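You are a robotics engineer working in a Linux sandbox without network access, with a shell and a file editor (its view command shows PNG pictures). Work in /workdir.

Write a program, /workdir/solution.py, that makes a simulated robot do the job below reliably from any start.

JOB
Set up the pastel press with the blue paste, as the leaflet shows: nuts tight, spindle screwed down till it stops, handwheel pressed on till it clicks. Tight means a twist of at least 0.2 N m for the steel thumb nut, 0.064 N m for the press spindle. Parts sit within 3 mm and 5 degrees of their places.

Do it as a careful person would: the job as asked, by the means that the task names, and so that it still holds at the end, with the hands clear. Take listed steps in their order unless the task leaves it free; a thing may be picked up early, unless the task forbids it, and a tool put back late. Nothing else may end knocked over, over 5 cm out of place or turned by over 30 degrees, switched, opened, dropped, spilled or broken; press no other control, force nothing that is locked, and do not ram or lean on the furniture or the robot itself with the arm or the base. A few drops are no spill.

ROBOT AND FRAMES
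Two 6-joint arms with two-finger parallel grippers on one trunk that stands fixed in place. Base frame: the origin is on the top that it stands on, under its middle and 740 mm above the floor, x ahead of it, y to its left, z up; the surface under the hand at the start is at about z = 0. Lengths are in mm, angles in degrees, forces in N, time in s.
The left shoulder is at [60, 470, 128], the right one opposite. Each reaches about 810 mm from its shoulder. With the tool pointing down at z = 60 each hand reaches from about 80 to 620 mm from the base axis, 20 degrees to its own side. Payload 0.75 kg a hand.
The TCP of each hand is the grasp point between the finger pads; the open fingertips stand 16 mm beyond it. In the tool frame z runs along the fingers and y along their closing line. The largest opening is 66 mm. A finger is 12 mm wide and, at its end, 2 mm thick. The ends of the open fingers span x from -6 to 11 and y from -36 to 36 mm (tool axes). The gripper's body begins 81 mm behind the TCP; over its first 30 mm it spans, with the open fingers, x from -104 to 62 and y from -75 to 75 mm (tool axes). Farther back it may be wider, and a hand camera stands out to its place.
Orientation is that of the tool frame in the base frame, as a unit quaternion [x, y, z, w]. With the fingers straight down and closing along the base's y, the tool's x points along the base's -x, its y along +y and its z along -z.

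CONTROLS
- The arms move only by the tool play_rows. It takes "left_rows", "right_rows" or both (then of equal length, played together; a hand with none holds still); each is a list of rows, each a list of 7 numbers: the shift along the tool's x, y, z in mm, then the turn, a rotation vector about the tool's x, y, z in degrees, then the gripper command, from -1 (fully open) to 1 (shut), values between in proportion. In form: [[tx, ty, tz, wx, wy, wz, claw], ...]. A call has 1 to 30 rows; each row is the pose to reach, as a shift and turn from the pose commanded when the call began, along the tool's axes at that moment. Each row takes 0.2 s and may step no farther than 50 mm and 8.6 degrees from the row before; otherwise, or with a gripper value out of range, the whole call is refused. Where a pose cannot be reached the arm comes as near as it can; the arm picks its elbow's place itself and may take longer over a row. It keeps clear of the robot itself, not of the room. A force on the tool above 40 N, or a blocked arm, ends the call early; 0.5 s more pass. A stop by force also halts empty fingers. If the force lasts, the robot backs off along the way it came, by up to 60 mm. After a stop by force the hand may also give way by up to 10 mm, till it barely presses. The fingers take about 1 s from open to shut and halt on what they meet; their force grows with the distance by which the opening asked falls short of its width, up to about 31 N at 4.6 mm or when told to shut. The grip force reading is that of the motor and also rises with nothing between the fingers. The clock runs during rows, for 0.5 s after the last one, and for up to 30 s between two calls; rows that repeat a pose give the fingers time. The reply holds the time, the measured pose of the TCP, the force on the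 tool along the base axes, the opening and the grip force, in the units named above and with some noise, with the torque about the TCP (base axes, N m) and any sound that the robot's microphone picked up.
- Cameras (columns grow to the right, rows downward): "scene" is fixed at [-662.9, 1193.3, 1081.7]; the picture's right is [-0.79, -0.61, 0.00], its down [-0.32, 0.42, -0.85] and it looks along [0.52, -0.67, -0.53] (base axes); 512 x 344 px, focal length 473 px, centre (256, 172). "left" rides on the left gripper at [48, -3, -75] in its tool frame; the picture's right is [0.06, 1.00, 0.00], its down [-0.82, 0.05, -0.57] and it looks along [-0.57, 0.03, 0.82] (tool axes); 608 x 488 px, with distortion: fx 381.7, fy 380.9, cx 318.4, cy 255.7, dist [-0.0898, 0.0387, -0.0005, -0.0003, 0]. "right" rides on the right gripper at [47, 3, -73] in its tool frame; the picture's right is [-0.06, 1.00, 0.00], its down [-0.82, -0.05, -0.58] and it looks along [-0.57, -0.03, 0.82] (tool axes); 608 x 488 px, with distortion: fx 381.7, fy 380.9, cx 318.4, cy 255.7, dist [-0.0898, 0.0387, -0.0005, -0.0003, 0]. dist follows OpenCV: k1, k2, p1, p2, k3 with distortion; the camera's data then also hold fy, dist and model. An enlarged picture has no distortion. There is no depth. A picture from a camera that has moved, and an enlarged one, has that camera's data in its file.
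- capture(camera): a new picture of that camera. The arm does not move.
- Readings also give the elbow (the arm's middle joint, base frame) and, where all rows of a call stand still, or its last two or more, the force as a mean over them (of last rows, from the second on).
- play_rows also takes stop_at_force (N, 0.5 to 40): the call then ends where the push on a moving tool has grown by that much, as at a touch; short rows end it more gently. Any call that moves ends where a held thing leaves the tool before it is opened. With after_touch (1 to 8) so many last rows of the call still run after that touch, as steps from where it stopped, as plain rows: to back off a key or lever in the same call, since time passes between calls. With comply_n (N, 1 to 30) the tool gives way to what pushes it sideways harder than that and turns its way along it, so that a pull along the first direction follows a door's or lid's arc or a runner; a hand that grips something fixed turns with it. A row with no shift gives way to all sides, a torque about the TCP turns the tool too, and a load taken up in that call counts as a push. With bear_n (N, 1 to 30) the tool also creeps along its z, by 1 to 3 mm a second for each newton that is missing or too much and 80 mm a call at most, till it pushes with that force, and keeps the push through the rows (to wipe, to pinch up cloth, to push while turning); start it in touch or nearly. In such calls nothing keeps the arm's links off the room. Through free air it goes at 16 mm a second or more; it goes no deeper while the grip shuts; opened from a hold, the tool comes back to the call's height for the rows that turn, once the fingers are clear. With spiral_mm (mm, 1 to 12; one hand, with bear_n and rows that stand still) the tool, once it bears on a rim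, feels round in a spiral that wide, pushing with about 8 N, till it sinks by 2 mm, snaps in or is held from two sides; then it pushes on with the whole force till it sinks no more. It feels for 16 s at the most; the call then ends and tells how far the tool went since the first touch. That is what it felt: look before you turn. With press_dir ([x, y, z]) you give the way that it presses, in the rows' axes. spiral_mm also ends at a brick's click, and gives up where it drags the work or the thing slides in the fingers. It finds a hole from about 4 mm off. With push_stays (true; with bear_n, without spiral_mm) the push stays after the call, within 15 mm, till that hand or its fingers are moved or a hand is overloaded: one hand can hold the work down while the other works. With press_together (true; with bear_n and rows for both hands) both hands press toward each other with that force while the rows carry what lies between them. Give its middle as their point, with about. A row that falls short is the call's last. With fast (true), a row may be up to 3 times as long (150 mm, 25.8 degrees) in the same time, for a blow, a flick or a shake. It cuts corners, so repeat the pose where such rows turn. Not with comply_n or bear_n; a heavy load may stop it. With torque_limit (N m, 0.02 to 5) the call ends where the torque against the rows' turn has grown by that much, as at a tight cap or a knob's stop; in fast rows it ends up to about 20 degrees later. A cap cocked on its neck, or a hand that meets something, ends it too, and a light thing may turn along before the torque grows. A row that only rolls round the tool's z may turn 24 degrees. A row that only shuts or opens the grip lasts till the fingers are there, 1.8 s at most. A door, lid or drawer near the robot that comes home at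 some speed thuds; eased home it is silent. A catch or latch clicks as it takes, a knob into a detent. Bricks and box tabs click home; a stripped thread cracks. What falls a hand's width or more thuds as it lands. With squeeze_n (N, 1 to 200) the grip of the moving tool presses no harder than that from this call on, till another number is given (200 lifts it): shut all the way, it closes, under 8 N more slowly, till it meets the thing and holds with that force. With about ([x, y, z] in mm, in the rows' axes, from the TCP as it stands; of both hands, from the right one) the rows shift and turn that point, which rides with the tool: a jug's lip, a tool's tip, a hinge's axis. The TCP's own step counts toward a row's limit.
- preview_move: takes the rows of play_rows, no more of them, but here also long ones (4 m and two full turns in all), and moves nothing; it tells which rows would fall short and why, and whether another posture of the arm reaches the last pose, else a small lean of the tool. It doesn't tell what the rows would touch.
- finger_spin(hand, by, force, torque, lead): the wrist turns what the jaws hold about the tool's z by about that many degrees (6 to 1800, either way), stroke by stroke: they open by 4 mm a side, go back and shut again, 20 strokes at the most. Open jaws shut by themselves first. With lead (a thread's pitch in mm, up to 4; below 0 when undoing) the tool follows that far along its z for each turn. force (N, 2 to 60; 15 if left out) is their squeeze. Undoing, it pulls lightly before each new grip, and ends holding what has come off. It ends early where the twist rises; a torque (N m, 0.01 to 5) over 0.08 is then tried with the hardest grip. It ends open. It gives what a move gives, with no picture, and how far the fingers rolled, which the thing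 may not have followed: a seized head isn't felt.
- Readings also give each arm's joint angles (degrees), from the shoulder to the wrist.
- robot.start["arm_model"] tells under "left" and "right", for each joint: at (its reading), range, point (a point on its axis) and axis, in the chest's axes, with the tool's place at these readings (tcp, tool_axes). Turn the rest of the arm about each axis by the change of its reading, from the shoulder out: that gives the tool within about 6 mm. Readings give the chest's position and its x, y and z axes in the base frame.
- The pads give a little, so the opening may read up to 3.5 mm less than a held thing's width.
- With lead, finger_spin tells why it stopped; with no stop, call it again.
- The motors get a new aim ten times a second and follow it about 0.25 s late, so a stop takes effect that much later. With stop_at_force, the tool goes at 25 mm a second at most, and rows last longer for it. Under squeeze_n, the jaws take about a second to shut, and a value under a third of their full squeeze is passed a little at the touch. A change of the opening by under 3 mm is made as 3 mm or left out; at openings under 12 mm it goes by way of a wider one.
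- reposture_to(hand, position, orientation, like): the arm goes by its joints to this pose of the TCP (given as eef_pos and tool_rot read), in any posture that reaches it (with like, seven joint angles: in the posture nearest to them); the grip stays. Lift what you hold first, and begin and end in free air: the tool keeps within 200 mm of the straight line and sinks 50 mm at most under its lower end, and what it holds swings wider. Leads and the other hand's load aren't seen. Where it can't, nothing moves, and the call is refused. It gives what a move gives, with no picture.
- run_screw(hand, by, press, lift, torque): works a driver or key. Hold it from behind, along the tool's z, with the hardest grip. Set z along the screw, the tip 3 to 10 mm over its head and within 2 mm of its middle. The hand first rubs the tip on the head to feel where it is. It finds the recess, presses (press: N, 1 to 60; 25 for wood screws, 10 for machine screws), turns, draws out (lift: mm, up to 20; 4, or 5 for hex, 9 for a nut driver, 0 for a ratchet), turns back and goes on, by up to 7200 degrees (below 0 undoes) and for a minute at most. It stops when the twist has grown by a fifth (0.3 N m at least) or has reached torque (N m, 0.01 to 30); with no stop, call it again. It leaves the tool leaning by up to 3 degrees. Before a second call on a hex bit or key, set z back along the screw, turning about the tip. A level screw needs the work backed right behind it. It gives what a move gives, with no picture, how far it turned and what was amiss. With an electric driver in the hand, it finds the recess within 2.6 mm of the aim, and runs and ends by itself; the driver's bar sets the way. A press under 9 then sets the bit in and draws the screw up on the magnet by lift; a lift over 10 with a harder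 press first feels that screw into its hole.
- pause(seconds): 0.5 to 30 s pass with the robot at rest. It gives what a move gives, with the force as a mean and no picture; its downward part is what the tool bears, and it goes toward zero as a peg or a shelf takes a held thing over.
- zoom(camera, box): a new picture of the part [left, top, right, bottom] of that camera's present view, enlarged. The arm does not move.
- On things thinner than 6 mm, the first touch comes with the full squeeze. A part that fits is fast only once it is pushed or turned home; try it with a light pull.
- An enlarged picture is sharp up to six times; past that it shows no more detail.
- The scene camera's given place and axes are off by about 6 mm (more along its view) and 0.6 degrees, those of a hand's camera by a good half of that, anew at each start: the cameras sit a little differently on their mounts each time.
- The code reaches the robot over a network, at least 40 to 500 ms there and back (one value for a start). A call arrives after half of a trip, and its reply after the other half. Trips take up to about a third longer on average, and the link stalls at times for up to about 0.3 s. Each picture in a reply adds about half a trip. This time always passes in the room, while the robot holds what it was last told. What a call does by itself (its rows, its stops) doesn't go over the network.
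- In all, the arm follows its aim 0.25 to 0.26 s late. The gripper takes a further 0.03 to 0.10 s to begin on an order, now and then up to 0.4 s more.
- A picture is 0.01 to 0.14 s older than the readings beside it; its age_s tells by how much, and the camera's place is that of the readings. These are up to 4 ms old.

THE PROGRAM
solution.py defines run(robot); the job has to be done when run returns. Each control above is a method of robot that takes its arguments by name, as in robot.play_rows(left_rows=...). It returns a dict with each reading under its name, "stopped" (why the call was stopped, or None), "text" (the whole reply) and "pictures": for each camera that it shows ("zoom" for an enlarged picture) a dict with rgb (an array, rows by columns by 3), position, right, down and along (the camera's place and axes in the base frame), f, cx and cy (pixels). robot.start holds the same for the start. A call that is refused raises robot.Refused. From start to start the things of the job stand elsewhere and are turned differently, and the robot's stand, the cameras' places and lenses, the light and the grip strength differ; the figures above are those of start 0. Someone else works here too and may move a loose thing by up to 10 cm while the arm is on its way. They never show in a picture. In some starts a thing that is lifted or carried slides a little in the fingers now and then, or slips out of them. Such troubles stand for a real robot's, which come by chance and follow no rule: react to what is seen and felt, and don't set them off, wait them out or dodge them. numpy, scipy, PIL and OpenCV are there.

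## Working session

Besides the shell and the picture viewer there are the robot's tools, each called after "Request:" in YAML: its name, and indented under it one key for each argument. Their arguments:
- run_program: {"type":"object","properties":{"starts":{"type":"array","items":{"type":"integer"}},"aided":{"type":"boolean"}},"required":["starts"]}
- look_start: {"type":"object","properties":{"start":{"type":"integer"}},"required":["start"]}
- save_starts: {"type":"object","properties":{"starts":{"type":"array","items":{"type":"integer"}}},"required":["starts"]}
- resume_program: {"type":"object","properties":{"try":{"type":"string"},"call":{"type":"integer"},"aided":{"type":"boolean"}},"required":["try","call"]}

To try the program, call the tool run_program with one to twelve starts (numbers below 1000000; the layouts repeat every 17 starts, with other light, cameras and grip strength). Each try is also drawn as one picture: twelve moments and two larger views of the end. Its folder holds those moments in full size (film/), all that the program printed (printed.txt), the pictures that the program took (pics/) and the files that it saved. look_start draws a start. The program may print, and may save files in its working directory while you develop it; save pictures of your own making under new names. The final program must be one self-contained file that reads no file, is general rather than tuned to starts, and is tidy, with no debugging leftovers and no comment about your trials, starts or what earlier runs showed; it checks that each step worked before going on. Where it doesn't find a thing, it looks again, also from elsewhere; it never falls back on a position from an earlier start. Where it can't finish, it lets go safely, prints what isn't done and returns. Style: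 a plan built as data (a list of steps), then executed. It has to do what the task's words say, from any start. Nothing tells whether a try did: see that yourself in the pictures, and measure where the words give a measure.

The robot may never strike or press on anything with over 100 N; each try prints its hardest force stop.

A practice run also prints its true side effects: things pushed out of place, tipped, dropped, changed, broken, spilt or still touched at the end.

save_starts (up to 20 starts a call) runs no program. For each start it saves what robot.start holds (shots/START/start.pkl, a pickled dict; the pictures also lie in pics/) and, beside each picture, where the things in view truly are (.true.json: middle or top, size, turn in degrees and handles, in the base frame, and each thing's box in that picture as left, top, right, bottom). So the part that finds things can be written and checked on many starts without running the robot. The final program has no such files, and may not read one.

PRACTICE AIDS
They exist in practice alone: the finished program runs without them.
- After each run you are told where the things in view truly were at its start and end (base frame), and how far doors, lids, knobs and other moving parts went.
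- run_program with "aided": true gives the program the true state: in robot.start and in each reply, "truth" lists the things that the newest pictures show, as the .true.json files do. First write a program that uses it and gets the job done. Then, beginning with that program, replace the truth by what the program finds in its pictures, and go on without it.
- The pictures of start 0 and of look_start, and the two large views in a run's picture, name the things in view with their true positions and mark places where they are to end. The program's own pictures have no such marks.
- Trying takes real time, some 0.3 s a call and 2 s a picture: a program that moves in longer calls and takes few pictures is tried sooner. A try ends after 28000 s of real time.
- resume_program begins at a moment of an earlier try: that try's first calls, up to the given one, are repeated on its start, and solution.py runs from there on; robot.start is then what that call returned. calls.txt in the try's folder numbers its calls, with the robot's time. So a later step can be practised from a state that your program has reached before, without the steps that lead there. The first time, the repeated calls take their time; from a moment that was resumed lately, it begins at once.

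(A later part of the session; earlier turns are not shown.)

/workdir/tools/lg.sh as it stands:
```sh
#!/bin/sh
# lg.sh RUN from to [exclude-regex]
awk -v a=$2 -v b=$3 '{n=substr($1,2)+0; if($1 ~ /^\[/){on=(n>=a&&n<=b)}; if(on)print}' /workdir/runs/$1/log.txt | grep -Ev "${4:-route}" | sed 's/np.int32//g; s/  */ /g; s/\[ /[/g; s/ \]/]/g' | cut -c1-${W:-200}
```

View /workdir/tmp/a.png

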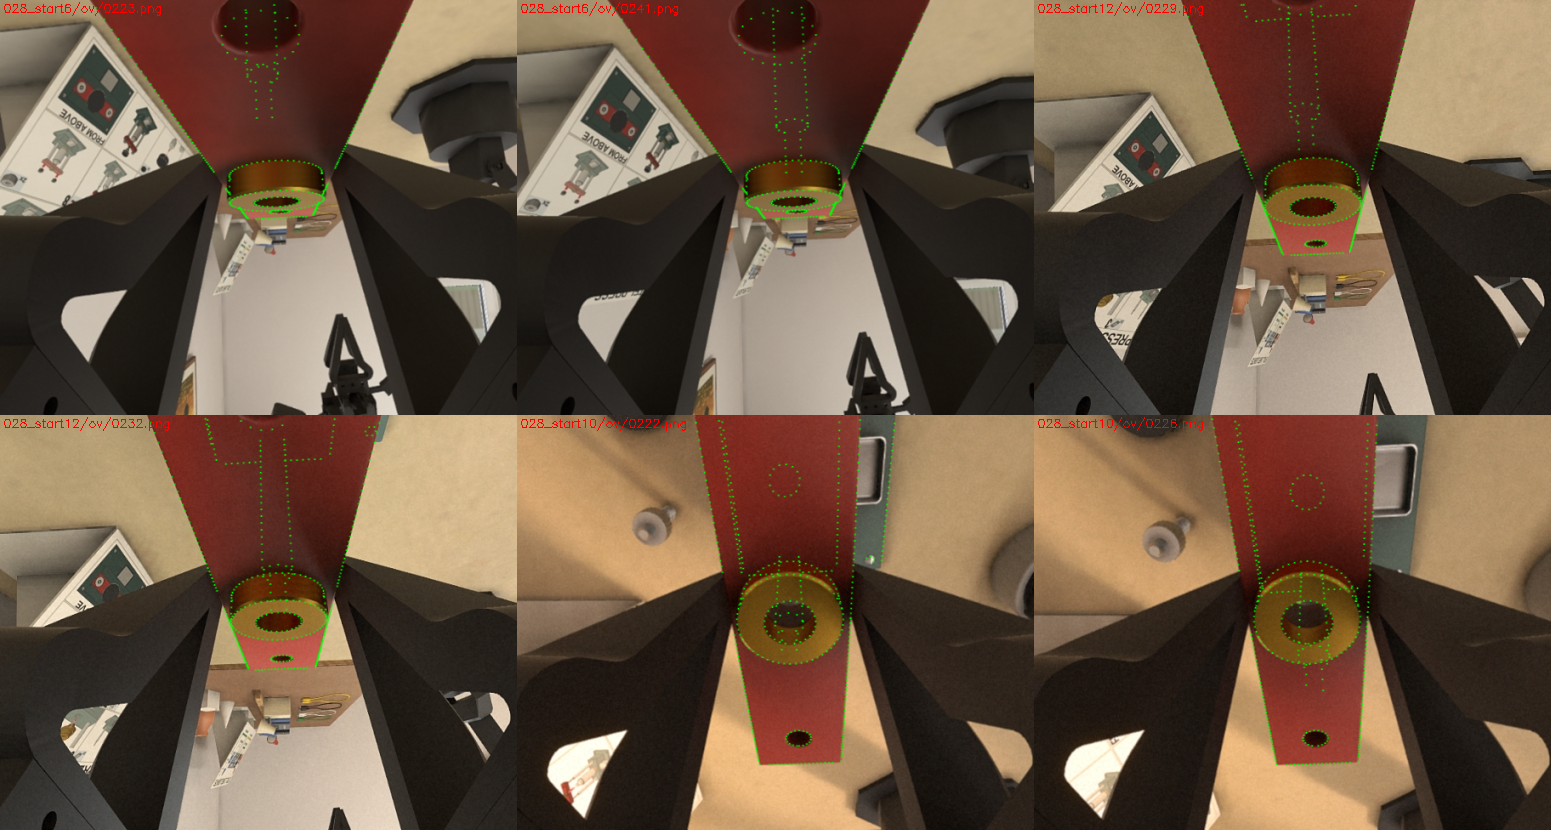

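```bash
cd /workdir && cat > tools/hov.py <<'EOF'
import sys,re,glob
import numpy as np
num=lambda s:[float(x) for x in re.findall(r'-?\d+\.?\d*',s)]
rows={}
for f in sorted(sum((glob.glob('/workdir/runs/%s*/log.txt'%a) for a in sys.argv[1:]),[])):
    L=open(f).read().split('\n'); grip=''
    for i,l in enumerate(L):
        if ' GRIP ' in l: w=l.split(); grip=w[3][0]+' lean '+w[7]
        if ' hover ' in l and 'TRUTH' in L[i+1] and ' lower ' in L[i+2]:
            kind=L[i+1].split()[2]; seen=[ ' '.join(x.split()[2:5]) for x in L[i-3:i] if ' sight ' in x and x.split()[0]==l.split()[0]]
            res=next((x for x in L[i:] if 'lowered' in x or 'TROUBLE' in x),'')
            rows.setdefault(kind,[]).append('%-12s %-5s %-12s err %s hov %s | %s | %s'%(f.split('/')[-2],l.split()[0],grip,np.round(num(L[i+1].split('believed')[1])[:3],1),np.round(num(l)[1:4],1),seen,np.round(num(res)[1:4],1)))
for k,v in rows.items():
    print(k); print('\n'.join(v))
EOF
python3 tools/hov.py 028 | sed 's/  */ /g'
```

```text
tray
028_start0 [106] l lean 20.0 err [-1.1 -0.3 -1.2] hov [ 0.4 -0.4 -1.8] | ['press 0.9 135'] | [ 0.9 1.7 -1.3]
028_start1 [83] l lean 0.0 err [-1.1 -0.9 1.5] hov [-0.4 -0.1 -0.5] | ['press 0.91 65'] | [-0.3 2.4 -0.4]
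028_start10 [80] l lean 10.0 err [0.7 0.8 1. ] hov [ 0.2 -0.2 -1. ] | ['press 0.96 110'] | [-0.8 1.5 -1.3]
028_start12 [81] l lean 0.0 err [-4. 0.6 3.4] hov [-0.5 0.4 -1.4] | ['press 1.0 65'] | [ 0.9 1.4 -1.3]
028_start2 [82] l lean 32.0 err [-1. 0.9 0.7] hov [-0.5 0.1 -1.7] | ['press 0.94 304'] | [-0.6 0.7 0.2]
028_start3 [83] l lean 0.0 err [-1.4 -0. 3.3] hov [-0.1 0. 0.7] | ['press 1.0 67'] | [ 0. 1.2 -0.6]
028_start4 [84] l lean 10.0 err [-1.4 0.8 1.4] hov [-0.1 0.3 -1.4] | ['press 0.99 167'] | [ 0.2 2. -2.1]
028_start5 [97] l lean 0.0 err [ 8.7 -2.7 8.8] hov [-0.2 0.8 -1.8] | ['press 0.95 126'] | [ 0.3 -27.1 0.6]
028_start6 [84] l lean 0.0 err [-1.1 0.1 1. ] hov [-0.4 -0. -0. ] | ['press 1.0 80'] | [-0.5 2.8 -1.7]
028_start7 [89] r lean 0.0 err [-1.2 0.3 1.7] hov [-0.3 0.7 -0.7] | ['press 0.98 81'] | [ 0.6 -0.6 1.2]
028_start8 [89] l lean 0.0 err [2.8 0.3 2.3] hov [ 0.3 0.3 -0.3] | ['press 0.94 138'] | [-0.3 2. -1.7]
028_start9 [83] l lean 0.0 err [-0.7 -1.3 1.1] hov [-0.7 0.3 -0.1] | ['press 0.94 72'] | [ 0.2 2.3 -0.9]
die
028_start0 [150] l lean 58.0 err [-0.4 0.2 -1.7] hov [ 0.3 -0.1 0.7] | ['press 0.89 283'] | [-0.1 -0.2 0.1]
028_start1 [123] l lean 58.0 err [-0.7 -0.5 -0.2] hov [-0.4 -0.5 0.2] | ['press 0.88 250'] | [-0.3 -0.4 -0.3]
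028_start10 [122] l lean 45.0 err [-0.1 -0. -1.2] hov [ 0. -0. -0.8] | ['press 0.97 241'] | [ 0.4 -0.4 -0. ]
028_start12 [120] l lean 0.0 err [-0.4 -0.3 -0.8] hov [-0.1 0.4 1.8] | ['press 0.9 270'] | [ 0.8 -1. 0.8]
028_start2 [127] l lean 58.0 err [0.3 0.4 0.3] hov [-0.5 -0.4 -0.3] | ['press 0.9 253'] | [ 0.2 -0.8 -0.5]
028_start6 [128] l lean 0.0 err [-0.4 0.4 -0.7] hov [0.5 0.2 0.7] | ['press 0.92 265'] | [ 0.1 0. -0.1]
028_start7 [139] r lean 0.0 err [0.1 0.7 0.1] hov [-0.7 0.5 -0.1] | ['press 0.86 322'] | [-0.1 0.8 0.2]
028_start9 [158] r lean 0.0 err [-0.7 -0.3 -0. ] hov [0. 0.4 0. ] | ['press 0.92 260'] | [ 0. -0.1 0.2]
barrel
028_start0 [179] l lean 58.0 err [ 0.2 0.2 -0.1] hov [-0.5 -0.6 2.1] | ['press 0.93 194', 'die 0.0 0'] | [-0.6 -1.1 0.7]
028_start1 [155] l lean 10.0 err [-0.8 0.7 -1.3] hov [ 0.6 -0.1 2.3] | ['press 0.86 227', 'die 0.95 66'] | [ 0. -0.6 0.6]
028_start10 [149] r lean 10.0 err [-0.8 -0.4 -0.6] hov [ 0.4 -0.1 -0.4] | ['press 0.96 157', 'die 0.86 66'] | [0.3 0.3 0.2]
028_start12 [145] l lean 10.0 err [-0.2 0.1 -0.8] hov [-0. -0.4 -1.2] | ['press 0.8 234', 'die 0.85 73'] | [ 0.4 -0.1 0.5]
028_start2 [155] r lean 0.0 err [-0.3 0.8 -0.3] hov [ 0.1 0.2 -1.7] | ['press 0.9 290', 'die 0.66 88'] | [ 0.5 0.3 -0.3]
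028_start6 [154] l lean 10.0 err [ 0.2 0.2 -1. ] hov [-0.5 -0.2 0. ] | ['press 0.93 194', 'die 0.77 66'] | [ 0.5 -0.8 0.5]
028_start7 [162] r lean 58.0 err [ 0.4 -0.1 1.2] hov [-0.1 0.4 -1.2] | ['press 0.97 179', 'die 0.0 0'] | [-0.9 0.8 0.3]
028_start9 [188] l lean 10.0 err [-0.3 0.4 0.1] hov [-0.5 0.2 3.9] | ['press 0.92 236', 'die 0.0 0'] | [ 0.3 -0.7 0. ]
slug
028_start0 [223] r lean 20.0 err [ 0.2 0.2 -1. ] hov [-0. 0.5 0. ] | ['press 0.82 129', 'barrel 0.85 157'] | [0.9 1.4 0.1]
028_start1 [178] l lean 20.0 err [-0.1 -0.5 -0.3] hov [ 0.6 -0.6 1.3] | ['press 0.79 116', 'barrel 0.89 150'] | [ 0.5 -1.1 0. ]
028_start10 [178] r lean 0.0 err [ 0.1 0.3 -0.5] hov [ 0.2 -0.2 1.5] | ['press 0.89 213', 'barrel 0.82 164'] | [ 2.9 0.4 -0.1]
028_start12 [178] l lean 10.0 err [-0.1 0.5 0. ] hov [-0.5 -0.4 -1. ] | ['press 0.89 194', 'barrel 0.85 189'] | [-0. -1.2 0.6]
028_start2 [178] r lean 0.0 err [ 0.1 -0. -0.3] hov [0.2 0.5 0.3] | ['press 0.88 170', 'barrel 0.56 162'] | [ 2.8 -0.8 -0.9]
028_start6 [178] l lean 0.0 err [-0.1 -0.5 0.1] hov [0.6 0.4 1.9] | ['press 0.9 218', 'barrel 0.8 164'] | [-0.3 -1.2 0.9]
028_start7 [189] r lean 32.0 err [ 0.7 0.4 -0.1] hov [-0.4 0.8 -0.9] | ['press 0.61 74', 'barrel 0.78 112'] | [ 0.4 -1.5 0.3]
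028_start9 [210] r lean 20.0 err [ 0. -0.3 0.1] hov [ 0.2 -0.2 -1.1] | ['press 0.88 152', 'barrel 0.86 175'] | [3.3 1.1 0.4]
028_start9 [237] r lean 20.0 err [-0.5 -0.7 -0.6] hov [-0.6 -0.4 -0.4] | ['press 0.8 165', 'barrel 0.82 173'] | [3.3 1. 0.1]
028_start9 [251] r lean 20.0 err [ 0.1 -0.4 -0.3] hov [ 0.4 0.1 -0.7] | ['press 0.85 163', 'barrel 0.87 173'] | [ 3.3 0.5 -0. ]
028_start9 [262] r lean 20.0 err [-0.3 -0.4 0.2] hov [ 0.3 -0.3 -1.2] | ['press 0.84 164', 'barrel 0.86 174'] | [2.1 1.2 0.3]
piston
028_start0 [247] r lean 10.0 err [ 0.7 0.4 -1.2] hov [-0.2 -0. 2.2] | ['press 0.96 268', 'barrel 0.52 132'] | [ 1.2 0.2 -0.3]
028_start1 [203] l lean 20.0 err [-0.2 -0.4 -0.2] hov [-0.2 -0.5 1.2] | ['press 0.83 135', 'barrel 0.87 172'] | [ 0.5 -0.6 -0. ]
028_start10 [204] r lean 20.0 err [ 0.3 -0.4 -0.1] hov [ 0.1 -0.2 -0.9] | ['press 0.87 275', 'barrel 0.82 187'] | [ 0.4 0.5 -0.1]
028_start12 [209] l lean 10.0 err [0. 0.2 0.3] hov [-0. 0.6 0.7] | ['press 0.89 159', 'barrel 0.85 208'] | [ 0.5 -0.4 0.8]
028_start2 [206] r lean 32.0 err [0.4 0. 0. ] hov [-0.4 -0.3 -0. ] | ['press 0.93 241', 'barrel 0.85 164'] | [ 0.8 -0.1 -0.1]
028_start6 [202] l lean 0.0 err [ 0.6 -0.3 -1.8] hov [-0.2 0.3 1.8] | ['press 0.88 242', 'barrel 0.66 174'] | [ 1.2 -0.5 0.3]
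028_start7 [214] l lean 58.0 err [-0.7 -0.9 0.2] hov [ 0.6 0.3 -0.2] | ['press 0.79 160', 'barrel 0.89 185'] | [ 0.5 -0. 0.8]
028_start9 [288] l lean 20.0 err [ 0.3 0. -0.3] hov [ 0.2 -0.2 1.3] | ['press 0.87 134', 'barrel 0.83 163'] | [ 0.5 -0.8 0.6]
yoke
028_start0 [322] r lean 0.0 err [ 0.6 -1.3 0.2] hov [ 0.3 -0.4 0.8] | ['press 0.0 0'] | [ 0.8 -0.4 0.1]
028_start1 [227] r lean 0.0 err [ 0.7 -1. 0.5] hov [-0.1 -0.3 -0.5] | ['press 0.0 0'] | [26.6 0.2 -0.5]
028_start1 [236] r lean 0.0 err [1. 0. 0.8] hov [-0.1 0. 1.2] | ['press 0.0 0'] | [ 0.3 -0. -0.9]
028_start10 [226] r lean 0.0 err [-0.1 -0.5 1.4] hov [ 0.5 -0.2 3.6] | ['press 0.0 0'] | [ 0.3 -0.2 -0. ]
028_start12 [232] r lean 32.0 err [-0.1 -2. 0.3] hov [-0. -0.2 1.7] | ['press 0.0 0'] | [27.2 -0.2 -0.5]
028_start12 [245] r lean 32.0 err [-0.2 -1.6 0.1] hov [ 0.7 -0.3 3.9] | ['press 0.0 0'] | [27.2 0.6 0.2]
028_start12 [257] r lean 32.0 err [-0.5 -2. 0.5] hov [ 0.1 -0.6 1.5] | ['press 0.0 0'] | [ 0.4 -0.6 1.4]
028_start2 [230] r lean 0.0 err [-0.2 -0.3 0.7] hov [ 0.4 -0.3 1.3] | ['press 1.0 39'] | [ 0.2 -0.2 -0.7]
028_start6 [241] r lean 45.0 err [ 0.2 -3. 0.4] hov [-0. 0.1 -1.4] | ['press 0.0 0'] | [27.8 0.5 0.6]
028_start6 [254] r lean 45.0 err [ 0.6 -2.5 -0.2] hov [-0.4 0.5 -0.8] | ['press 0.0 0'] | [27.6 0.6 0.5]
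028_start6 [265] r lean 45.0 err [ 1. -3.7 -0.4] hov [-0.3 -0. 2.4] | ['press 0.0 0'] | [27.7 2.1 -0.1]
028_start6 [275] r lean 45.0 err [ 1.2 -1. -0.9] hov [0. 0.2 2.9] | ['press 0.0 0'] | [23.5 1. 0.7]
028_start6 [284] r lean 45.0 err [ 0.8 -3.2 0.8] hov [ 0.2 -0.2 -0.8] | ['press 0.0 0'] | [27.8 0.2 -0.6]
028_start6 [301] r lean 45.0 err [ 0.3 -3.5 -0.6] hov [0.7 0.2 2.6] | ['press 0.0 0'] | [27.9 0.6 1.1]
028_start6 [314] r lean 45.0 err [ 0.4 -4.4 -0.8] hov [0.5 0.3 0.8] | ['press 0.0 0'] | [27.8 0.9 2.1]
028_start7 [239] r lean 0.0 err [0.3 0.1 0.6] hov [-0.1 0.3 -0.6] | ['press 0.0 0'] | [-0.3 -0.3 -0.9]
028_start9 [313] r lean 0.0 err [-0.2 -0.7 0.8] hov [-0.3 -0.2 0.2] | ['press 1.0 41'] | [27. -0.3 -1.5]
028_start9 [323] r lean 0.0 err [ 0.2 -1.2 0.1] hov [0.2 0.2 0.9] | ['press 0.0 0'] | [-0. 0.2 -0.4]
nut
028_start0 [345] r lean 0.0 err [ 1. 0.4 -1.7] hov [-0.3 -0.2 1.2] | ['press 0.97 221'] | [ 0.9 -0.2 -0.2]
028_start0 [430] r lean 0.0 err [ 0.9 -0.1 -0.8] hov [ 0.2 -0.1 2.3] | ['press 0.95 95'] | [ 0.6 -0.5 0. ]
028_start1 [261] r lean 0.0 err [ 1. 0.1 -1. ] hov [-0. -0. -1.5] | ['press 0.97 207'] | [ 0.9 -0.6 -0.2]
028_start1 [321] r lean 10.0 err [ 0.9 0.2 -0.9] hov [-0.2 -0.2 0.4] | ['press 0.79 19'] | [ 0.6 -0.7 -0.3]
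028_start10 [249] r lean 0.0 err [-0.1 0.4 -0.7] hov [-0.2 -0.3 2.2] | ['press 0.88 212'] | [ 1. -0.1 -0.3]
028_start10 [309] r lean 0.0 err [-0.2 0.4 -0.8] hov [-0.2 -0.4 2.3] | ['press 0.97 93'] | [ 0.6 -0.2 -0.2]
028_start12 [287] r lean 10.0 err [ 0.8 0. -1.5] hov [ 0.2 -0.2 1. ] | ['press 0.97 173'] | [ 0.6 -0.3 -0.1]
028_start12 [357] r lean 32.0 err [-0.3 0.1 -1.7] hov [ 0.2 -0.6 2.2] | ['press 0.77 78'] | [ 0.9 0.2 -0.3]
028_start2 [252] r lean 0.0 err [-0. 0.2 -1.1] hov [-0.2 -0.2 0.6] | ['press 0.9 217'] | [ 0.9 -0.1 -0.9]
028_start2 [337] r lean 10.0 err [ 0. 0.6 -0.8] hov [-0. -0.4 1.3] | ['press 0.89 207'] | [ 0.6 0.2 -0.1]
028_start7 [262] r lean 0.0 err [ 0.9 -0. -1.2] hov [ 0.1 -0. 0.7] | ['press 0.87 187'] | [ 0.9 -0.4 -0.3]
028_start7 [334] r lean 10.0 err [ 0.9 0.1 -2.5] hov [-0. -0.2 1. ] | ['press 0.96 105'] | [ 1.1 -0.6 -0.4]
028_start9 [349] r lean 0.0 err [ 0.4 0.8 -0.8] hov [-0. 0.4 0.4] | ['press 0.8 214'] | [ 1.1 0.1 -0.3]
028_start9 [431] r lean 10.0 err [-0.4 -0.4 -0.3] hov [-0.3 -0.7 -0.2] | ['press 0.93 28'] | [ 0.3 0.3 -0. ]
spindle
028_start0 [492] r lean 0.0 err [ 0.3 -0.4 0.1] hov [ 0.2 -0.3 1.4] | ['press 0.91 105', 'yoke 0.85 255'] | [0.7 0.3 0.3]
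028_start10 [373] r lean 0.0 err [-1. -0.5 -0.2] hov [ 0.4 -0.3 -0.3] | ['press 0.94 94', 'yoke 0.61 265'] | [ 0.7 0.6 -0.5]
028_start12 [423] l lean 20.0 err [-0.2 1.6 1.1] hov [-0.2 -0.2 1.4] | ['press 0.81 36', 'yoke 0.82 321'] | [ 0.5 -0.6 -0.6]
028_start9 [641] r lean 10.0 err [-0.9 -0.8 -0.2] hov [-0.3 -0.2 2.7] | ['press 0.9 70', 'yoke 0.61 293'] | [0.1 0.6 0.6]
handwheel
028_start0 [559] r lean 0.0 err [ 0.5 -0.7 -0.3] hov [ 0.2 -0.6 2.3] | ['press 0.97 91', 'spindle 0.0 0'] | [-0.1 0.4 -0.7]
028_start10 [435] r lean 0.0 err [-0.3 -0.7 -0.6] hov [-0.3 0.2 -0.4] | ['press 0.92 87', 'spindle 0.0 0'] | [8.6 0.9 0.2]
028_start10 [444] r lean 0.0 err [-0.4 0.2 -0.3] hov [-0. 0.1 1.3] | ['press 0.91 85', 'spindle 0.0 0'] | [0.4 1.4 0.1]
028_start12 [546] r lean 20.0 err [-0.3 0.2 0.2] hov [-0.2 -0.2 1.8] | ['press 0.8 30', 'spindle 0.83 23'] | [-0.2 -0.2 -0.3]
028_start9 [743] r lean 10.0 err [ 0.1 0. -0.4] hov [-0.2 0.5 0.4] | ['press 0.88 67', 'spindle 0.0 0'] | [-0.2 0.5 -0.4]
```

```bash
cd /workdir && cat > tools/sett.py <<'EOF'
import sys,re,glob
import numpy as np
np.set_printoptions(precision=1,suppress=True,linewidth=250)
num=lambda s:[float(x) for x in re.findall(r'-?\d+\.?\d*',s)]
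S=[]
for f in sorted(sum((glob.glob('/workdir/runs/%s*/log.txt'%a) for a in sys.argv[1:]),[])):
    cur=[]
    for l in open(f):
        if ' GRIP ' in l: w=l.split(); grip=w[2]+' '+w[3][0]+' '+w[7]
        if ' settle ' in l: cur.append(num(l))
        elif cur: S.append((f.split('/')[-2],grip,np.array(cur))); cur=[]
n=np.array([len(s[2]) for s in S]); print(np.bincount(n))
for k in range(4):
    e=np.array([s[2][k,1:] for s in S if len(s[2])>k]); print(k,len(e),'xy pct',np.percentile(np.hypot(e[:,0],e[:,1]),[25,50,75,90,99]),'z',np.percentile(e[:,2],[1,10,50,90,99]))
for r,g,c in S:
    if len(c)>=5: print(r,int(c[0,0]),g,' '.join(str(x[1:]) for x in c).replace('  ',' ').replace('[ ','['))
EOF
python3 tools/sett.py 028
```

```text
[ 0 61 69 29 18 16 11  4 11]
0 219 xy pct [0.7 1.1 1.5 2.2 3.7] z [-4.7 -2.3 -0.3  2.   5. ]
1 158 xy pct [0.6 0.9 1.2 1.5 2.5] z [-5.  -1.9  0.2  1.9  6.3]
2 89 xy pct [0.6 0.9 1.2 1.6 2.6] z [-4.6 -2.9  0.3  3.4  7.2]
3 60 xy pct [0.6 0.8 1.1 1.6 2.7] z [-7.6 -3.4  0.2  2.7  4.4]
028_start0 84 tray l 20.0 [0.9 -0.5 0.9] [0.6 1.6 -5.5] [-1.1 0.3 1.4] [0.6 -1.5 3. ] [-0.8 -0.4 -1.4] [0.5 2.5 -5.3] [0.3 -3.  6.5] [-0.4 1.3 -5.5]
028_start0 96 tray l 20.0 [0.7 0.4 -0.9] [0.2 1.2 -2.1] [0.8 -1.7 2.2] [-0.5 1.9 -5.3] [-0. -2.2 6. ] [-0.5 1.9 -4.7] [0.2 -0.6 1.9]
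028_start0 171 barrel l 58.0 [0.5 1.1 -2.1] [-0.5 -0.5 -0.3] [-0.3 1. -4.6] [0.9 -1.  3.8] [-0.4 0.7 -4.4] [1. -0.7 3.1] [-0.4 0.5 -2.8] [-0.6 -0.6 2.1]
028_start0 202 slug r 20.0 [-2.6 0.7 0.6] [0.2 -0.9 -2.6] [0.4 2.1 3. ] [-0.6 -1.9 -9.8] [-0.7 0.6 4.2] [0.9 0.1 -0.2]
028_start0 216 slug r 20.0 [-1.1 1.2 -0.1] [1. -0.1 0.4] [-0.8 -0.9 -2.2] [-1.  0.5 0.6] [1.1 0.8 1.7] [0.3 -0.9 -2.3] [-0.3 0.  0.1]
028_start0 502 spindle r 0.0 [-0.6 -1.4 -0.1] [-1.4 0.5 4.6] [2.1 -1.6 -1.4] [-1.4 0.8 0.8] [-0.4 0.3 0.5]
028_start1 145 barrel l 10.0 [-1.7 0.7 -2.5] [1.3 -0.7 5.8] [-0.7 -0. -4.4] [-0.7 0.4 0.3] [0.7 -0.5 4.1] [0.2 0.5 -2.2] [0.5 -0.7 3. ]
028_start10 168 slug r 0.0 [-0.3 0.3 -2.2] [0.7 0.6 -0.1] [-1.2 -1.2 -2.7] [1.1 1.2 3.7] [-0.6 -0.6 -3. ] [-0.4 -0.7 -0.7]
028_start10 199 piston r 20.0 [-0.1 -0.4 -3.1] [-1.3 0.6 -0. ] [-0.7 -0.3 -2.1] [0.5 0.8 1.3] [0.1 -0.3 -0.9]
028_start10 304 nut r 0.0 [-2.2 0.4 5.1] [2.4 -0.9 -0.9] [-0.7 1.2 2.5] [-0.4 -0.7 -2.1] [0.3 -0.3 2.2]
028_start10 429 handwheel r 0.0 [0.1 1. -1.9] [-0.7 0.1 1.4] [0.9 -0.2 1.8] [-0.4 0.3 -2.2] [0.4 -0.7 2. ] [-0.2 0. -0.4]
028_start12 165 slug l 10.0 [-0.5 1.1 -0.5] [0.9 -0.8 3.6] [-1. -0.7 -3.4] [0.9 0.6 1.4] [-1.3 -0.6 0.7] [1.6 1.5 -1.1] [-1.3 -0.4 0.3] [0.7 -0.6 4.4]
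028_start12 191 piston l 10.0 [1. -0.4 0.3] [-1.9 1.4 -6.4] [1.9 -2.1 7. ] [-1.  0.6 -5.7] [-1.1 1. -1.5]
028_start12 204 piston l 10.0 [1.1 -0.1 -0. ] [-0.4 -0.4 0.4] [1.  0.4 -0.1] [-0.6 -0.7 0.9] [0.5 0.4 0.6]
028_start12 240 yoke r 32.0 [-1.1 0.3 0.1] [-1.2 -0.  2.1] [0.8 -0.1 3.8] [-0.5 0.1 -2.6] [0.3 0.6 4. ]
028_start12 281 nut r 10.0 [-1.2 -1.4 -0.7] [-1.2 0.9 6.9] [1.3 -0.8 -0.8] [-0.5 -0.2 -2.1] [-0.9 0.6 2.1] [0.3 -0.  1. ]
028_start12 296 nut r 10.0 [-0.7 -0.8 4.7] [-1.4 -3.1 15.2] [-2.  0.8 1.1] [1.4 -0.9 -0.3] [-0.7 0.7 0.3]
028_start12 418 spindle l 20.0 [-0.3 -0.6 -1.3] [1.4 -0.3 -0.7] [1. -0.1 0.9] [-0.7 -0.1 -1.7] [0.2 -0.6 1.3]
028_start2 121 die l 58.0 [-2.4 0.3 -2.8] [1. -0.2 1.4] [-0.8 0.7 -4.8] [-0.9 -0.5 2.1] [1.7 -0.1 0.9] [-0.4 -0.3 -0.3]
028_start2 149 barrel r 0.0 [0.5 0.3 -1.4] [0.6 0.7 1. ] [-0.7 -1.3 -4.3] [1.1 -0.1 3.2] [-0.2 0.9 0.2] [-0.5 -0.4 -1.6]
028_start2 318 nut r 10.0 [-0.6 -0.1 -0.6] [-0.2 -1. -0.5] [1.1 1.1 4.5] [0.3 -0.4 -3.6] [-1.7 0.6 -0.4] [1.6 -0.2 4. ] [-0.6 0.3 -3. ] [-1.1 0.3 0.6]
028_start2 330 nut r 10.0 [-0.2 1.2 1.8] [-0.3 -0.6 0.2] [0.8 0.5 2.2] [-0.3 -0.5 -3.4] [0.8 0.2 4.2] [-0.5 0.3 -2.3] [0.1 0.4 1.4]
028_start3 78 tray l 0.0 [0.8 0. 0.7] [-0.6 -0. -0.5] [0.5 -0.4 0.2] [-0.6 0.8 -2.6] [0.1 -0.  0.6]
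028_start4 79 tray l 10.0 [-0.3 1.1 0.8] [1.1 -0.7 0.3] [-0.8 0.5 -2.9] [0.7 -0.3 1.2] [0.  0.3 -1.3]
028_start5 91 tray l 0.0 [-0.3 0.9 0. ] [-0.2 -1.1 -0.5] [-0.3 0.7 -1.6] [0.4 0.6 -0.7] [-0.3 -1.2 1.7] [-0.2 0.8 -1.8]
028_start6 79 tray l 0.0 [-1.9 1.4 -2.4] [1. -0.3 0.7] [0.8 -0.1 0.2] [-1.1 0.7 -0.4] [-0.3 -0.2 0.5]
028_start6 120 die l 0.0 [0.5 0.6 -0.3] [-1.2 -0.2 -0.8] [0.8 -0.  0.8] [-1. -0.1 -0.6] [1.1 -0.3 0.6] [-1.2 0.5 -2.3] [0.9 0.5 1.2] [0.3 -0.4 0.6]
028_start6 224 yoke r 45.0 [1.3 -0.1 -1.2] [0.4 0.9 1.9] [-1.1 -0.8 -1.6] [0.6 -0.8 5.3] [-0.2 1.  2.6] [-1.1 0.3 -3.1] [0.4 -1. -0.1] [0.3 0.6 5.1]
028_start6 236 yoke r 45.0 [0.5 -0.7 -2.1] [-0.1 -0.6 1.5] [-0.9 0.7 3.3] [0.9 -0.3 1.1] [-0.1 -0.1 -1.4]
028_start6 249 yoke r 45.0 [-1.5 0.1 0.1] [-0.4 -0.6 1.9] [0.8 0. 9.1] [0.1 -0.4 -2.3] [-0.5 -0.5 -0.8]
028_start6 293 yoke r 45.0 [0.5 0.8 3.1] [-0.7 -0.3 -2.8] [0.1 0. 5.4] [0.9 -0.5 1.2] [-0.9 0.6 0.8] [-0.5 -1.2 -2.7] [0.1 -0.3 5.4] [-0.2 0.7 2.6]
028_start7 83 tray r 0.0 [0.1 -1.7 0.2] [0.7 -0.3 -0.3] [0.7 0.9 0.7] [0.9 -0.4 -0.7] [-1.8 -0.7 1.3] [-0.2 0.6 -0.7]
028_start7 120 die r 0.0 [2.1 -0.6 -1.4] [-0.7 -1.3 -4.7] [0.6 1.5 3.2] [-2.6 -1.4 -4.8] [1.8 0.3 4. ] [0.5 1.6 2. ]
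028_start7 133 die r 0.0 [0.9 0.5 -0.4] [-1.5 -1.4 -0.3] [1.9 0.4 1.5] [-2.3 -1.1 -2. ] [0.3 0.8 0.8] [0. -0.7 -0.2]
028_start7 181 slug r 32.0 [-0.5 -0.3 -0.8] [0.4 0.6 0.7] [-0. -0.7 -2.1] [-0.5 1.6 0.7] [0.8 -0.2 0.6] [-0.3 -1.3 -0.6] [0.9 0.4 1.6] [-0.8 0.1 -1.1]
028_start9 78 tray l 0.0 [0.4 -0.5 0.4] [-1.4 0.5 -2.6] [0.6 -0.9 2.1] [-0.2 0.8 -1.7] [-0.3 0.3 0.1]
028_start9 135 die r 0.0 [0.3 -1.1 -1.9] [-1.4 -0.5 1.2] [1.3 0.9 -0.6] [-0.9 -1.5 -6.1] [0.2 1.4 4.5] [-0.4 -2.3 -6.4] [0.2 1.8 7.2] [0.2 -0.8 -3.4]
028_start9 220 slug r 20.0 [1.2 1. -2. ] [-0.8 -1.3 -4.6] [0.7 0.5 3.5] [-0.6 -0.7 -3. ] [0.6 -0.9 0.5] [-0.6 1.2 2.1] [0.1 -1.1 -2.5] [0.5 1.4 3.3]
028_start9 232 slug r 20.0 [2. -1.4 -2.6] [-2. -0.2 -2. ] [0.5 0.9 2.5] [0.6 -1.3 -2. ] [0.4 -0.5 -0.4]
028_start9 426 nut r 10.0 [-0.9 -0.9 -0. ] [1.4 0.1 -0.1] [0.3 0.8 0.1] [-0.8 -0.1 0.7] [0.5 -0.5 -0.3]
028_start9 635 spindle r 10.0 [1.4 0.2 -1.2] [-1.8 -0.3 1. ] [-0.7 0.4 -0.1] [0.8 0.4 2.6] [-0.6 -0.2 -2.5] [0.2 -0.1 2.5]
028_start9 735 handwheel r 10.0 [0.5 -0.1 0.3] [-1.5 -0.1 -0.6] [1.2 -0.8 1.7] [-0.4 0.9 1.2] [1.1 -0.5 -3.1] [-0.9 0.5 3.7] [0.3 -0.1 -2.1] [-0.5 0.1 0.4]
```

```bash
cd /workdir && sh tools/lg.sh 028_start0 254 332 'route|held|sight press'
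```

```text
[254] CHECKPOINT done 5 piston 589.9
[254] ACTION deliver yoke 589.9
[258] rated []
[260] rated []
[262] rated []
[265] rated []
[267] rated []
[270] rated [('yoke', 0.26, 0.33, [273.0, -424.0])]
[272] rated []
[274] rated [('yoke', 0.3, 0.39, [280.0, -423.0]), ('yoke', 0.25, 0.28, [320.0, -424.0])]
[276] rated []
[279] rated []
[281] rated []
[284] rated [('yoke', 0.1, 0.36, [214.0, -381.0])]
[287] rated []
[290] rated []
[293] rated []
[296] rated []
[299] rated []
[302] rated [('yoke', 0.89, 0.65, [232.0, -421.0])]
[302] GRIP yoke right cost 2.42 lean 0.0 [232.47 -420.61 0.]
[304] sight yoke 0.91 309 [-0.06 -0.63 -0.46 0.01 0.03 0.02]
[306] sight yoke 0.9 479 [0.71 0.48 -0.43 -0.01 -0.12 -0.01]
[306] settle [-1.47 0.18 -0.05]
[307] settle [-0.2 1.07 -0.72]
[307] lower 15.28 [233.43 -420.] [1. 1.1 3.]
[308] lower 8.69 [233.96 -421.04] [0.8 1.4 2.7]
[309] lower 2.06 [234.18 -421.19] [-0.3 1.2 2.1]
[310] lower 0.16 [234.04 -421.4] [0.2 0.3 4.2]
[311] gripped [0.44 0.34 0.16] 33.4 31.1 [-0.3 -0.6 9.5]
[314] hover [2.21 3.61 33.04 0.14 -0.28 0.18]
[314] TRUTH yoke true-believed [0.58 -2.16 -0.04] at [-3. 0. 231.] yaw 90.0 tilt 30 believed tilt 0.31
[315] settle [-0.43 -0.76 2.04]
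[316] settle [-0.34 -0.58 1.13]
[317] settle [-0.46 1.18 3.62]
[318] settle [0.15 -0.17 -1.69]
[319] hover [0.71 0.03 -1.8 -0.37 -6.53 -0.19]
[319] TRUTH yoke true-believed [0.1 -0.46 0.87] at [0. -1. 197.] yaw 90.0 tilt 6 believed tilt 6.54
[320] settle [-1.37 0.71 -0.14]
[321] settle [0.42 -0.24 0.95]
[322] hover [0.32 -0.42 0.8 -0.12 0.04 0.07]
[322] TRUTH yoke true-believed [0.6 -1.33 0.2] at [1. -1. 199.] yaw 90.0 tilt 0 believed tilt 0.13
[322] lower 31.8 [262.41 -96.94] [3.3 7. -0.2]
[323] lower 26.33 [262.83 -97.54] [3.2 6.3 0.9]
[324] lower 24.0 [262.51 -97.58] [2.5 6.3 1.]
[325] lower 17.67 [262.28 -97.81] [2.5 6.7 1.7]
[326] lower 10.69 [262.05 -97.63] [2.7 8.9 0.6]
[327] lower 3.28 [261.64 -97.61] [2.2 8.2 0.9]
[328] lower 0.77 [261.44 -97.55] [2. 8.3 1.3]
[328] lowered 0.77 [-0.45 0.14 0.73 1.22 -0.41 -0.17]
[331] check yoke 0.84 377 [-0.61 0.15 -0.42 0.04 -0.01 -0.24]
[331] TRUTH yoke true-believed [0. -1. 0.] at [0. -1. 167.] yaw 90.0 tilt 0 believed tilt 0.0
[332] CHECKPOINT done 6 yoke 759.0
[332] ACTION deliver nut 759.0
[332] GRIP nut right cost 1.52 lean 0.0 [456.66 -311.78 0.]
```

```bash
cd /workdir && W=170 sh tools/lg.sh 028_start0 345 414 'route|held|sight press|cut short|settle'
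```

```text
[345] hover [-0.32 -0.21 1.24 0. -0.21 0.13]
[345] TRUTH nut true-believed [0.99 0.41 -1.74] at [1. -58. 194.] yaw 143.0 tilt 0 believed tilt 0.21
[345] lower 10.55 [262.94 -156.03] [-0.7 0.2 1.6]
[346] lower 4.97 [263.23 -156.55] [0.9 1.6 1.5]
[347] lower 0.88 [262.73 -155.94] [-0.6 1.6 13.8]
[347] lowered 0.88 [-0.22 -0.22 0.87 0.39 -0.05 0.03]
[350] check nut 0.89 131 [-0.66 0.03 1.66 -0.39 -1.13 -0.]
[350] TRUTH nut true-believed [0. 0. -0.2] at [0. -58. 185.] yaw 142.0 tilt 0 believed tilt 0.0
[350] ACTION screw_down nut 794.2
[350] STROKE right 310 0.0
[352] sight nut 0.9 121 [0.71 0.82 1.18 -0.03 0.03 0.]
[354] sight nut 0.81 153 [0.48 0.39 1.18 -0.03 0.03 -0.]
[354] lower 17.04 [260.39 -158.15] [0.4 0.2 2.2]
[355] lower 10.48 [260.81 -157.83] [0.9 0.5 2.3]
[356] lower 3.0 [261.26 -157.01] [0.9 0.8 2.7]
[357] lower -0.45 [260.97 -157.62] [0.6 0.9 2.9]
[357] lower -1.45 [260.97 -157.62] [0.6 0.9 2.9]
[358] turn 310 310 0.1 25.1 [0.04 -0.02 0.] [0.3 1.2 3.5] [0.66 0.55 -2.75]
[359] lower -4.2 [262. -158.22] [0.6 -0.2 1.7]
[360] turn 310 310 0.1 25.8 [0.1 -0.03 0.04] [-0.4 -0.3 4.2] [0.36 -0.24 -4.38]
[361] lower -5.45 [262.35 -158.58] [0. 0.3 0.9]
[362] turn 310 310 0.1 25.8 [0.02 0.07 0.04] [0.5 1.3 6.4] [0.53 -0.18 -5.65]
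[363] lower -6.11 [261.66 -158.47] [0.7 1.9 1.1]
[364] turn 310 310 0.1 25.5 [0.16 -0.01 0.05] [-0.4 -0.2 5.6] [0.47 -0.73 -6.07]
[365] lower -6.19 [261.99 -158.84] [0.3 -1.1 -0.8]
[366] turn 310 310 0.1 25.5 [0.02 -0.03 0.05] [-0.2 1.4 6.] [0.36 -0.21 -5.94]
[367] ! stopped in row 10 (right hand): the force on the tool passed its limit at 64 N (the readings are from after the stop); the commanded pose is now the measured one 
[367] lower -4.86 [294.79 -163.57] [0.8 2. 0.9]
[368] turn 310 310 0.1 0.0 [0. 0. 0.03] [0.3 1.4 0.6] [35.6 -8.77 -5.43]
[368] TROUBLE the fingers came off the nut
[370] ACTION screw_down nut 859.3
[370] STROKE right 310 0.0
[373] sight nut 0.93 121 [0.11 0.15 1.79 -0.03 0.04 0.01]
[375] sight nut 0.81 156 [0.25 0.26 1.93 -0.05 0.04 -0.]
[375] lower 15.65 [260.94 -158.09] [0. 0.9 3.]
[376] lower 9.68 [260.83 -158.89] [-0.3 0.7 2.8]
[377] lower 2.58 [261.78 -159.12] [0.4 0.4 2.4]
[378] lower -0.47 [262.02 -159.05] [-0.1 2. 2.4]
[378] lower -1.47 [262.02 -159.05] [-0.1 2. 2.4]
[379] turn 217.6 217.6 0.1 25.8 [0.05 -0.06 0.03] [1.4 2.3 10.6] [1.76 0.32 -1.67]
[380] lower -4.31 [262.21 -159.85] [0.1 -2.1 0.]
[381] ! stopped in row 12 (right hand): the torque grew by the amount asked; the commanded pose is now the measured one []
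[381] turn 150 52.47 0.1 25.8 [-0.19 0.05 -0.11] [-0.1 0.9 2.7] [-1.1 0.87 -3.51]
[384] run down, left 140.0
[384] lower -4.14 [260.82 -156.8] [1.1 3.3 0.6]
[385] turn 45 45 0.3 25.5 [0.11 -0.03 0.04] [1. 0.9 -3.1] [0.4 0.26 -3.06]
[386] lower -3.83 [261.44 -157.26] [1.2 1.2 -0.5]
[387] turn 45 45 0.27 25.5 [-0.08 -0.02 0.02] [-0.5 0.6 -0.3] [0.22 0.37 -2.81]
[388] lower -3.61 [261.67 -157.44] [1. 1.2 0.]
[389] turn 45 45 0.25 25.5 [-0.17 0.06 0.03] [1.9 3.3 -0.1] [0.4 0.29 -2.55]
[390] lower -3.55 [261.28 -157.31] [-0.1 0.2 -0.4]
[391] turn 45 45 0.22 25.8 [-0.14 0.14 0.06] [1.2 0. 0.2] [0.16 0.35 -2.4]
[392] TROUBLE the nut is not tight yet
[393] ACTION screw_down nut 926.2
[393] STROKE right 310 0.0
[395] sight nut 0.92 119 [0.04 0.15 1.48 -0.02 0.03 0.]
[397] sight nut 0.8 153 [0.18 0.07 1.48 -0.03 0.03 -0.]
[399] lower 15.37 [261.01 -157.94] [0.7 1.8 1.9]
[400] lower 9.48 [260.97 -158.11] [1.3 1.9 2.3]
[401] lower 4.45 [261.21 -157.61] [-0.1 1.3 1.]
[402] lower -1.17 [261.14 -158.23] [1.2 1.5 2.6]
[402] lower -2.17 [261.14 -158.23] [1.2 1.5 2.6]
[403] ! stopped in row 20 (right hand): the torque grew by the amount asked; the commanded pose is now the measured one []
[403] turn 150 98.84 0.1 25.1 [-0.07 0.03 -0.11] [-0.4 -1.5 3.4] [0.15 0.77 -2.84]
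[406] run down, left 91.03
[406] lower -3.52 [262.62 -157.74] [-0.3 0.3 -1.4]
[407] ! stopped in row 11 (right hand): the torque grew by the amount asked; the commanded pose is now the measured one []
[407] turn 45 23.48 0.3 25.1 [-0.08 0.04 -0.15] [0.4 1.2 1.8] [0.31 0.42 -2.11]
[413] check nut 0.89 125 [0.12 0.09 1.72 0.81 0.71 -0.]
[413] TRUTH nut true-believed [-0.23 -0.22 -0.5] at [0. -58. 177.] yaw 123.0 tilt 0 believed tilt 0.0
[414] CHECKPOINT done 7 nut 967.1
[414] ACTION deliver nut 967.1
[414] GRIP nut right cost 7.26 lean 0.0 [259.56 -246.35 0.]
```

```bash
cd /workdir && W=170 sh tools/lg.sh 028_start9 437 560 'route|held|sight press|cut short|settle|lower|the torque against|torque_limit'
```

```text
[437] check nut 0.73 142 [-0.91 0.09 1.37 0.13 -0.78 0.]
[437] TRUTH nut true-believed [0. -0. -0.2] at [0. 58. 185.] yaw -166.0 tilt 0 believed tilt 0.0
[437] ACTION screw_down nut 904.8
[437] STROKE left 160 10.0
[440] sight nut 0.75 154 [0.03 0.39 0.6 0.01 -0.02 0.]
[442] sight nut 0.72 171 [-0.12 0.09 0.79 0.02 -0.02 0.]
[447] turn 160 160 0.1 25.7 [-0.24 -0.13 0.07] [-6.4 11.3 1.] [-0.24 0.19 0.24]
[451] ! stopped in row 4 (left hand): the torque grew by the amount asked; the commanded pose is now the measured one []
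[451] turn 160 10.13 0.1 25.4 [0.1 0.09 -0.05] [-1.6 4.6 -2.7] [0.75 0.06 1.51]
[455] run down, left 2057.6
[459] turn 45 45 0.3 25.9 [0.34 -0.01 0.04] [2.1 -6.4 0.1] [-0.11 -0.24 -1.9]
[467] turn 45 45 0.27 25.1 [0.28 0.08 0.06] [4. -8.5 -0.2] [0.83 -0.68 -2.4]
[474] turn 45 45 0.25 25.9 [0.22 -0.03 0.02] [3.6 -8. 0.] [0.36 -0.36 -1.8]
[479] turn 45 45 0.22 25.4 [0.36 -0.05 0.05] [5.9 -9.5 2.2] [0.66 -0.53 1.33]
[481] TROUBLE the nut is not tight yet
[482] ACTION screw_down nut 993.6
[482] STROKE left 160 10.0
[484] sight nut 0.78 146 [-0.16 -0.18 0.22 0.01 -0.02 -0.]
[486] sight nut 0.74 163 [0.09 0.13 0.08 0.01 -0.01 0.]
[491] turn 160 160 0.1 25.9 [-0.14 -0.22 0.07] [-5.5 8.5 -2.5] [-0.15 0.15 -5.31]
[495] turn 160 160 0.1 25.4 [-0.26 -0.18 0.07] [-4.8 7.9 -0.7] [-0.4 -0.1 0.01]
[499] turn 160 160 0.1 25.4 [-0.12 -0.19 0.09] [-4.8 7.2 -1.5] [-1.01 -0.47 -0.53]
[503] ! stopped in row 5 (left hand): the torque grew by the amount asked; the commanded pose is now the measured one []
[503] turn 160 17.89 0.1 25.9 [0.03 0.01 -0.05] [-1.7 4.1 -5.] [-0.61 -0.22 0.05]
[507] run down, left 1567.47
[509] turn 45 45 0.3 25.1 [0.16 0.11 0.04] [3.3 -7.3 2.5] [-0.98 0.18 0.57]
[513] turn 45 45 0.27 25.9 [0.23 -0.05 0.06] [3.6 -5.4 -1.] [-0.96 -0.02 0.51]
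[517] turn 45 45 0.25 25.1 [0.02 0.06 0.09] [4.4 -6.9 -0.9] [-0.77 -0.2 0.48]
[521] turn 45 45 0.22 25.9 [0.05 -0.01 0.02] [2. -4.2 -5.1] [-0.81 0.18 -0.1]
[523] TROUBLE the nut is not tight yet
[524] ACTION screw_down nut 1110.2
[524] STROKE left 170 10.0
[526] sight nut 0.74 149 [-0.31 -0.15 -0.19 0.01 -0.02 -0.]
[528] sight nut 0.74 167 [0.22 0.16 -0.43 0.02 -0.02 0.]
[533] ! stopped in row 3 (left hand): the torque grew by the amount asked; the commanded pose is now the measured one []
[533] turn 170 8.83 0.1 25.1 [0.03 -0.01 -0.06] [-2.9 4.9 -2.9] [-0.52 -0.26 -0.56]
[537] run down, left 1549.58
[539] turn 45 45 0.3 25.4 [0.32 -0.04 0.02] [4.3 -7.1 -1.4] [-0.75 -0.02 0.91]
[543] turn 45 45 0.27 25.7 [0.23 0.11 0.05] [3. -5.8 1.7] [-1.43 0.19 0.37]
[547] turn 45 45 0.25 25.1 [0.37 0.03 0.06] [2.1 -4.4 2.5] [-1.46 0.29 0.6]
[551] turn 45 45 0.22 25.9 [-0.02 0.03 0.06] [2. 0.5 -6.8] [-1.58 0.17 0.82]
[553] TROUBLE the nut is not tight yet
[554] ACTION screw_down nut 1174.7
[554] STROKE left 170 10.0
[556] sight nut 0.72 149 [-0.34 -0.22 -0.7 0.01 -0.01 -0.01]
[558] sight nut 0.7 164 [0.08 -0.14 -0.79 0.01 -0. -0.]
```

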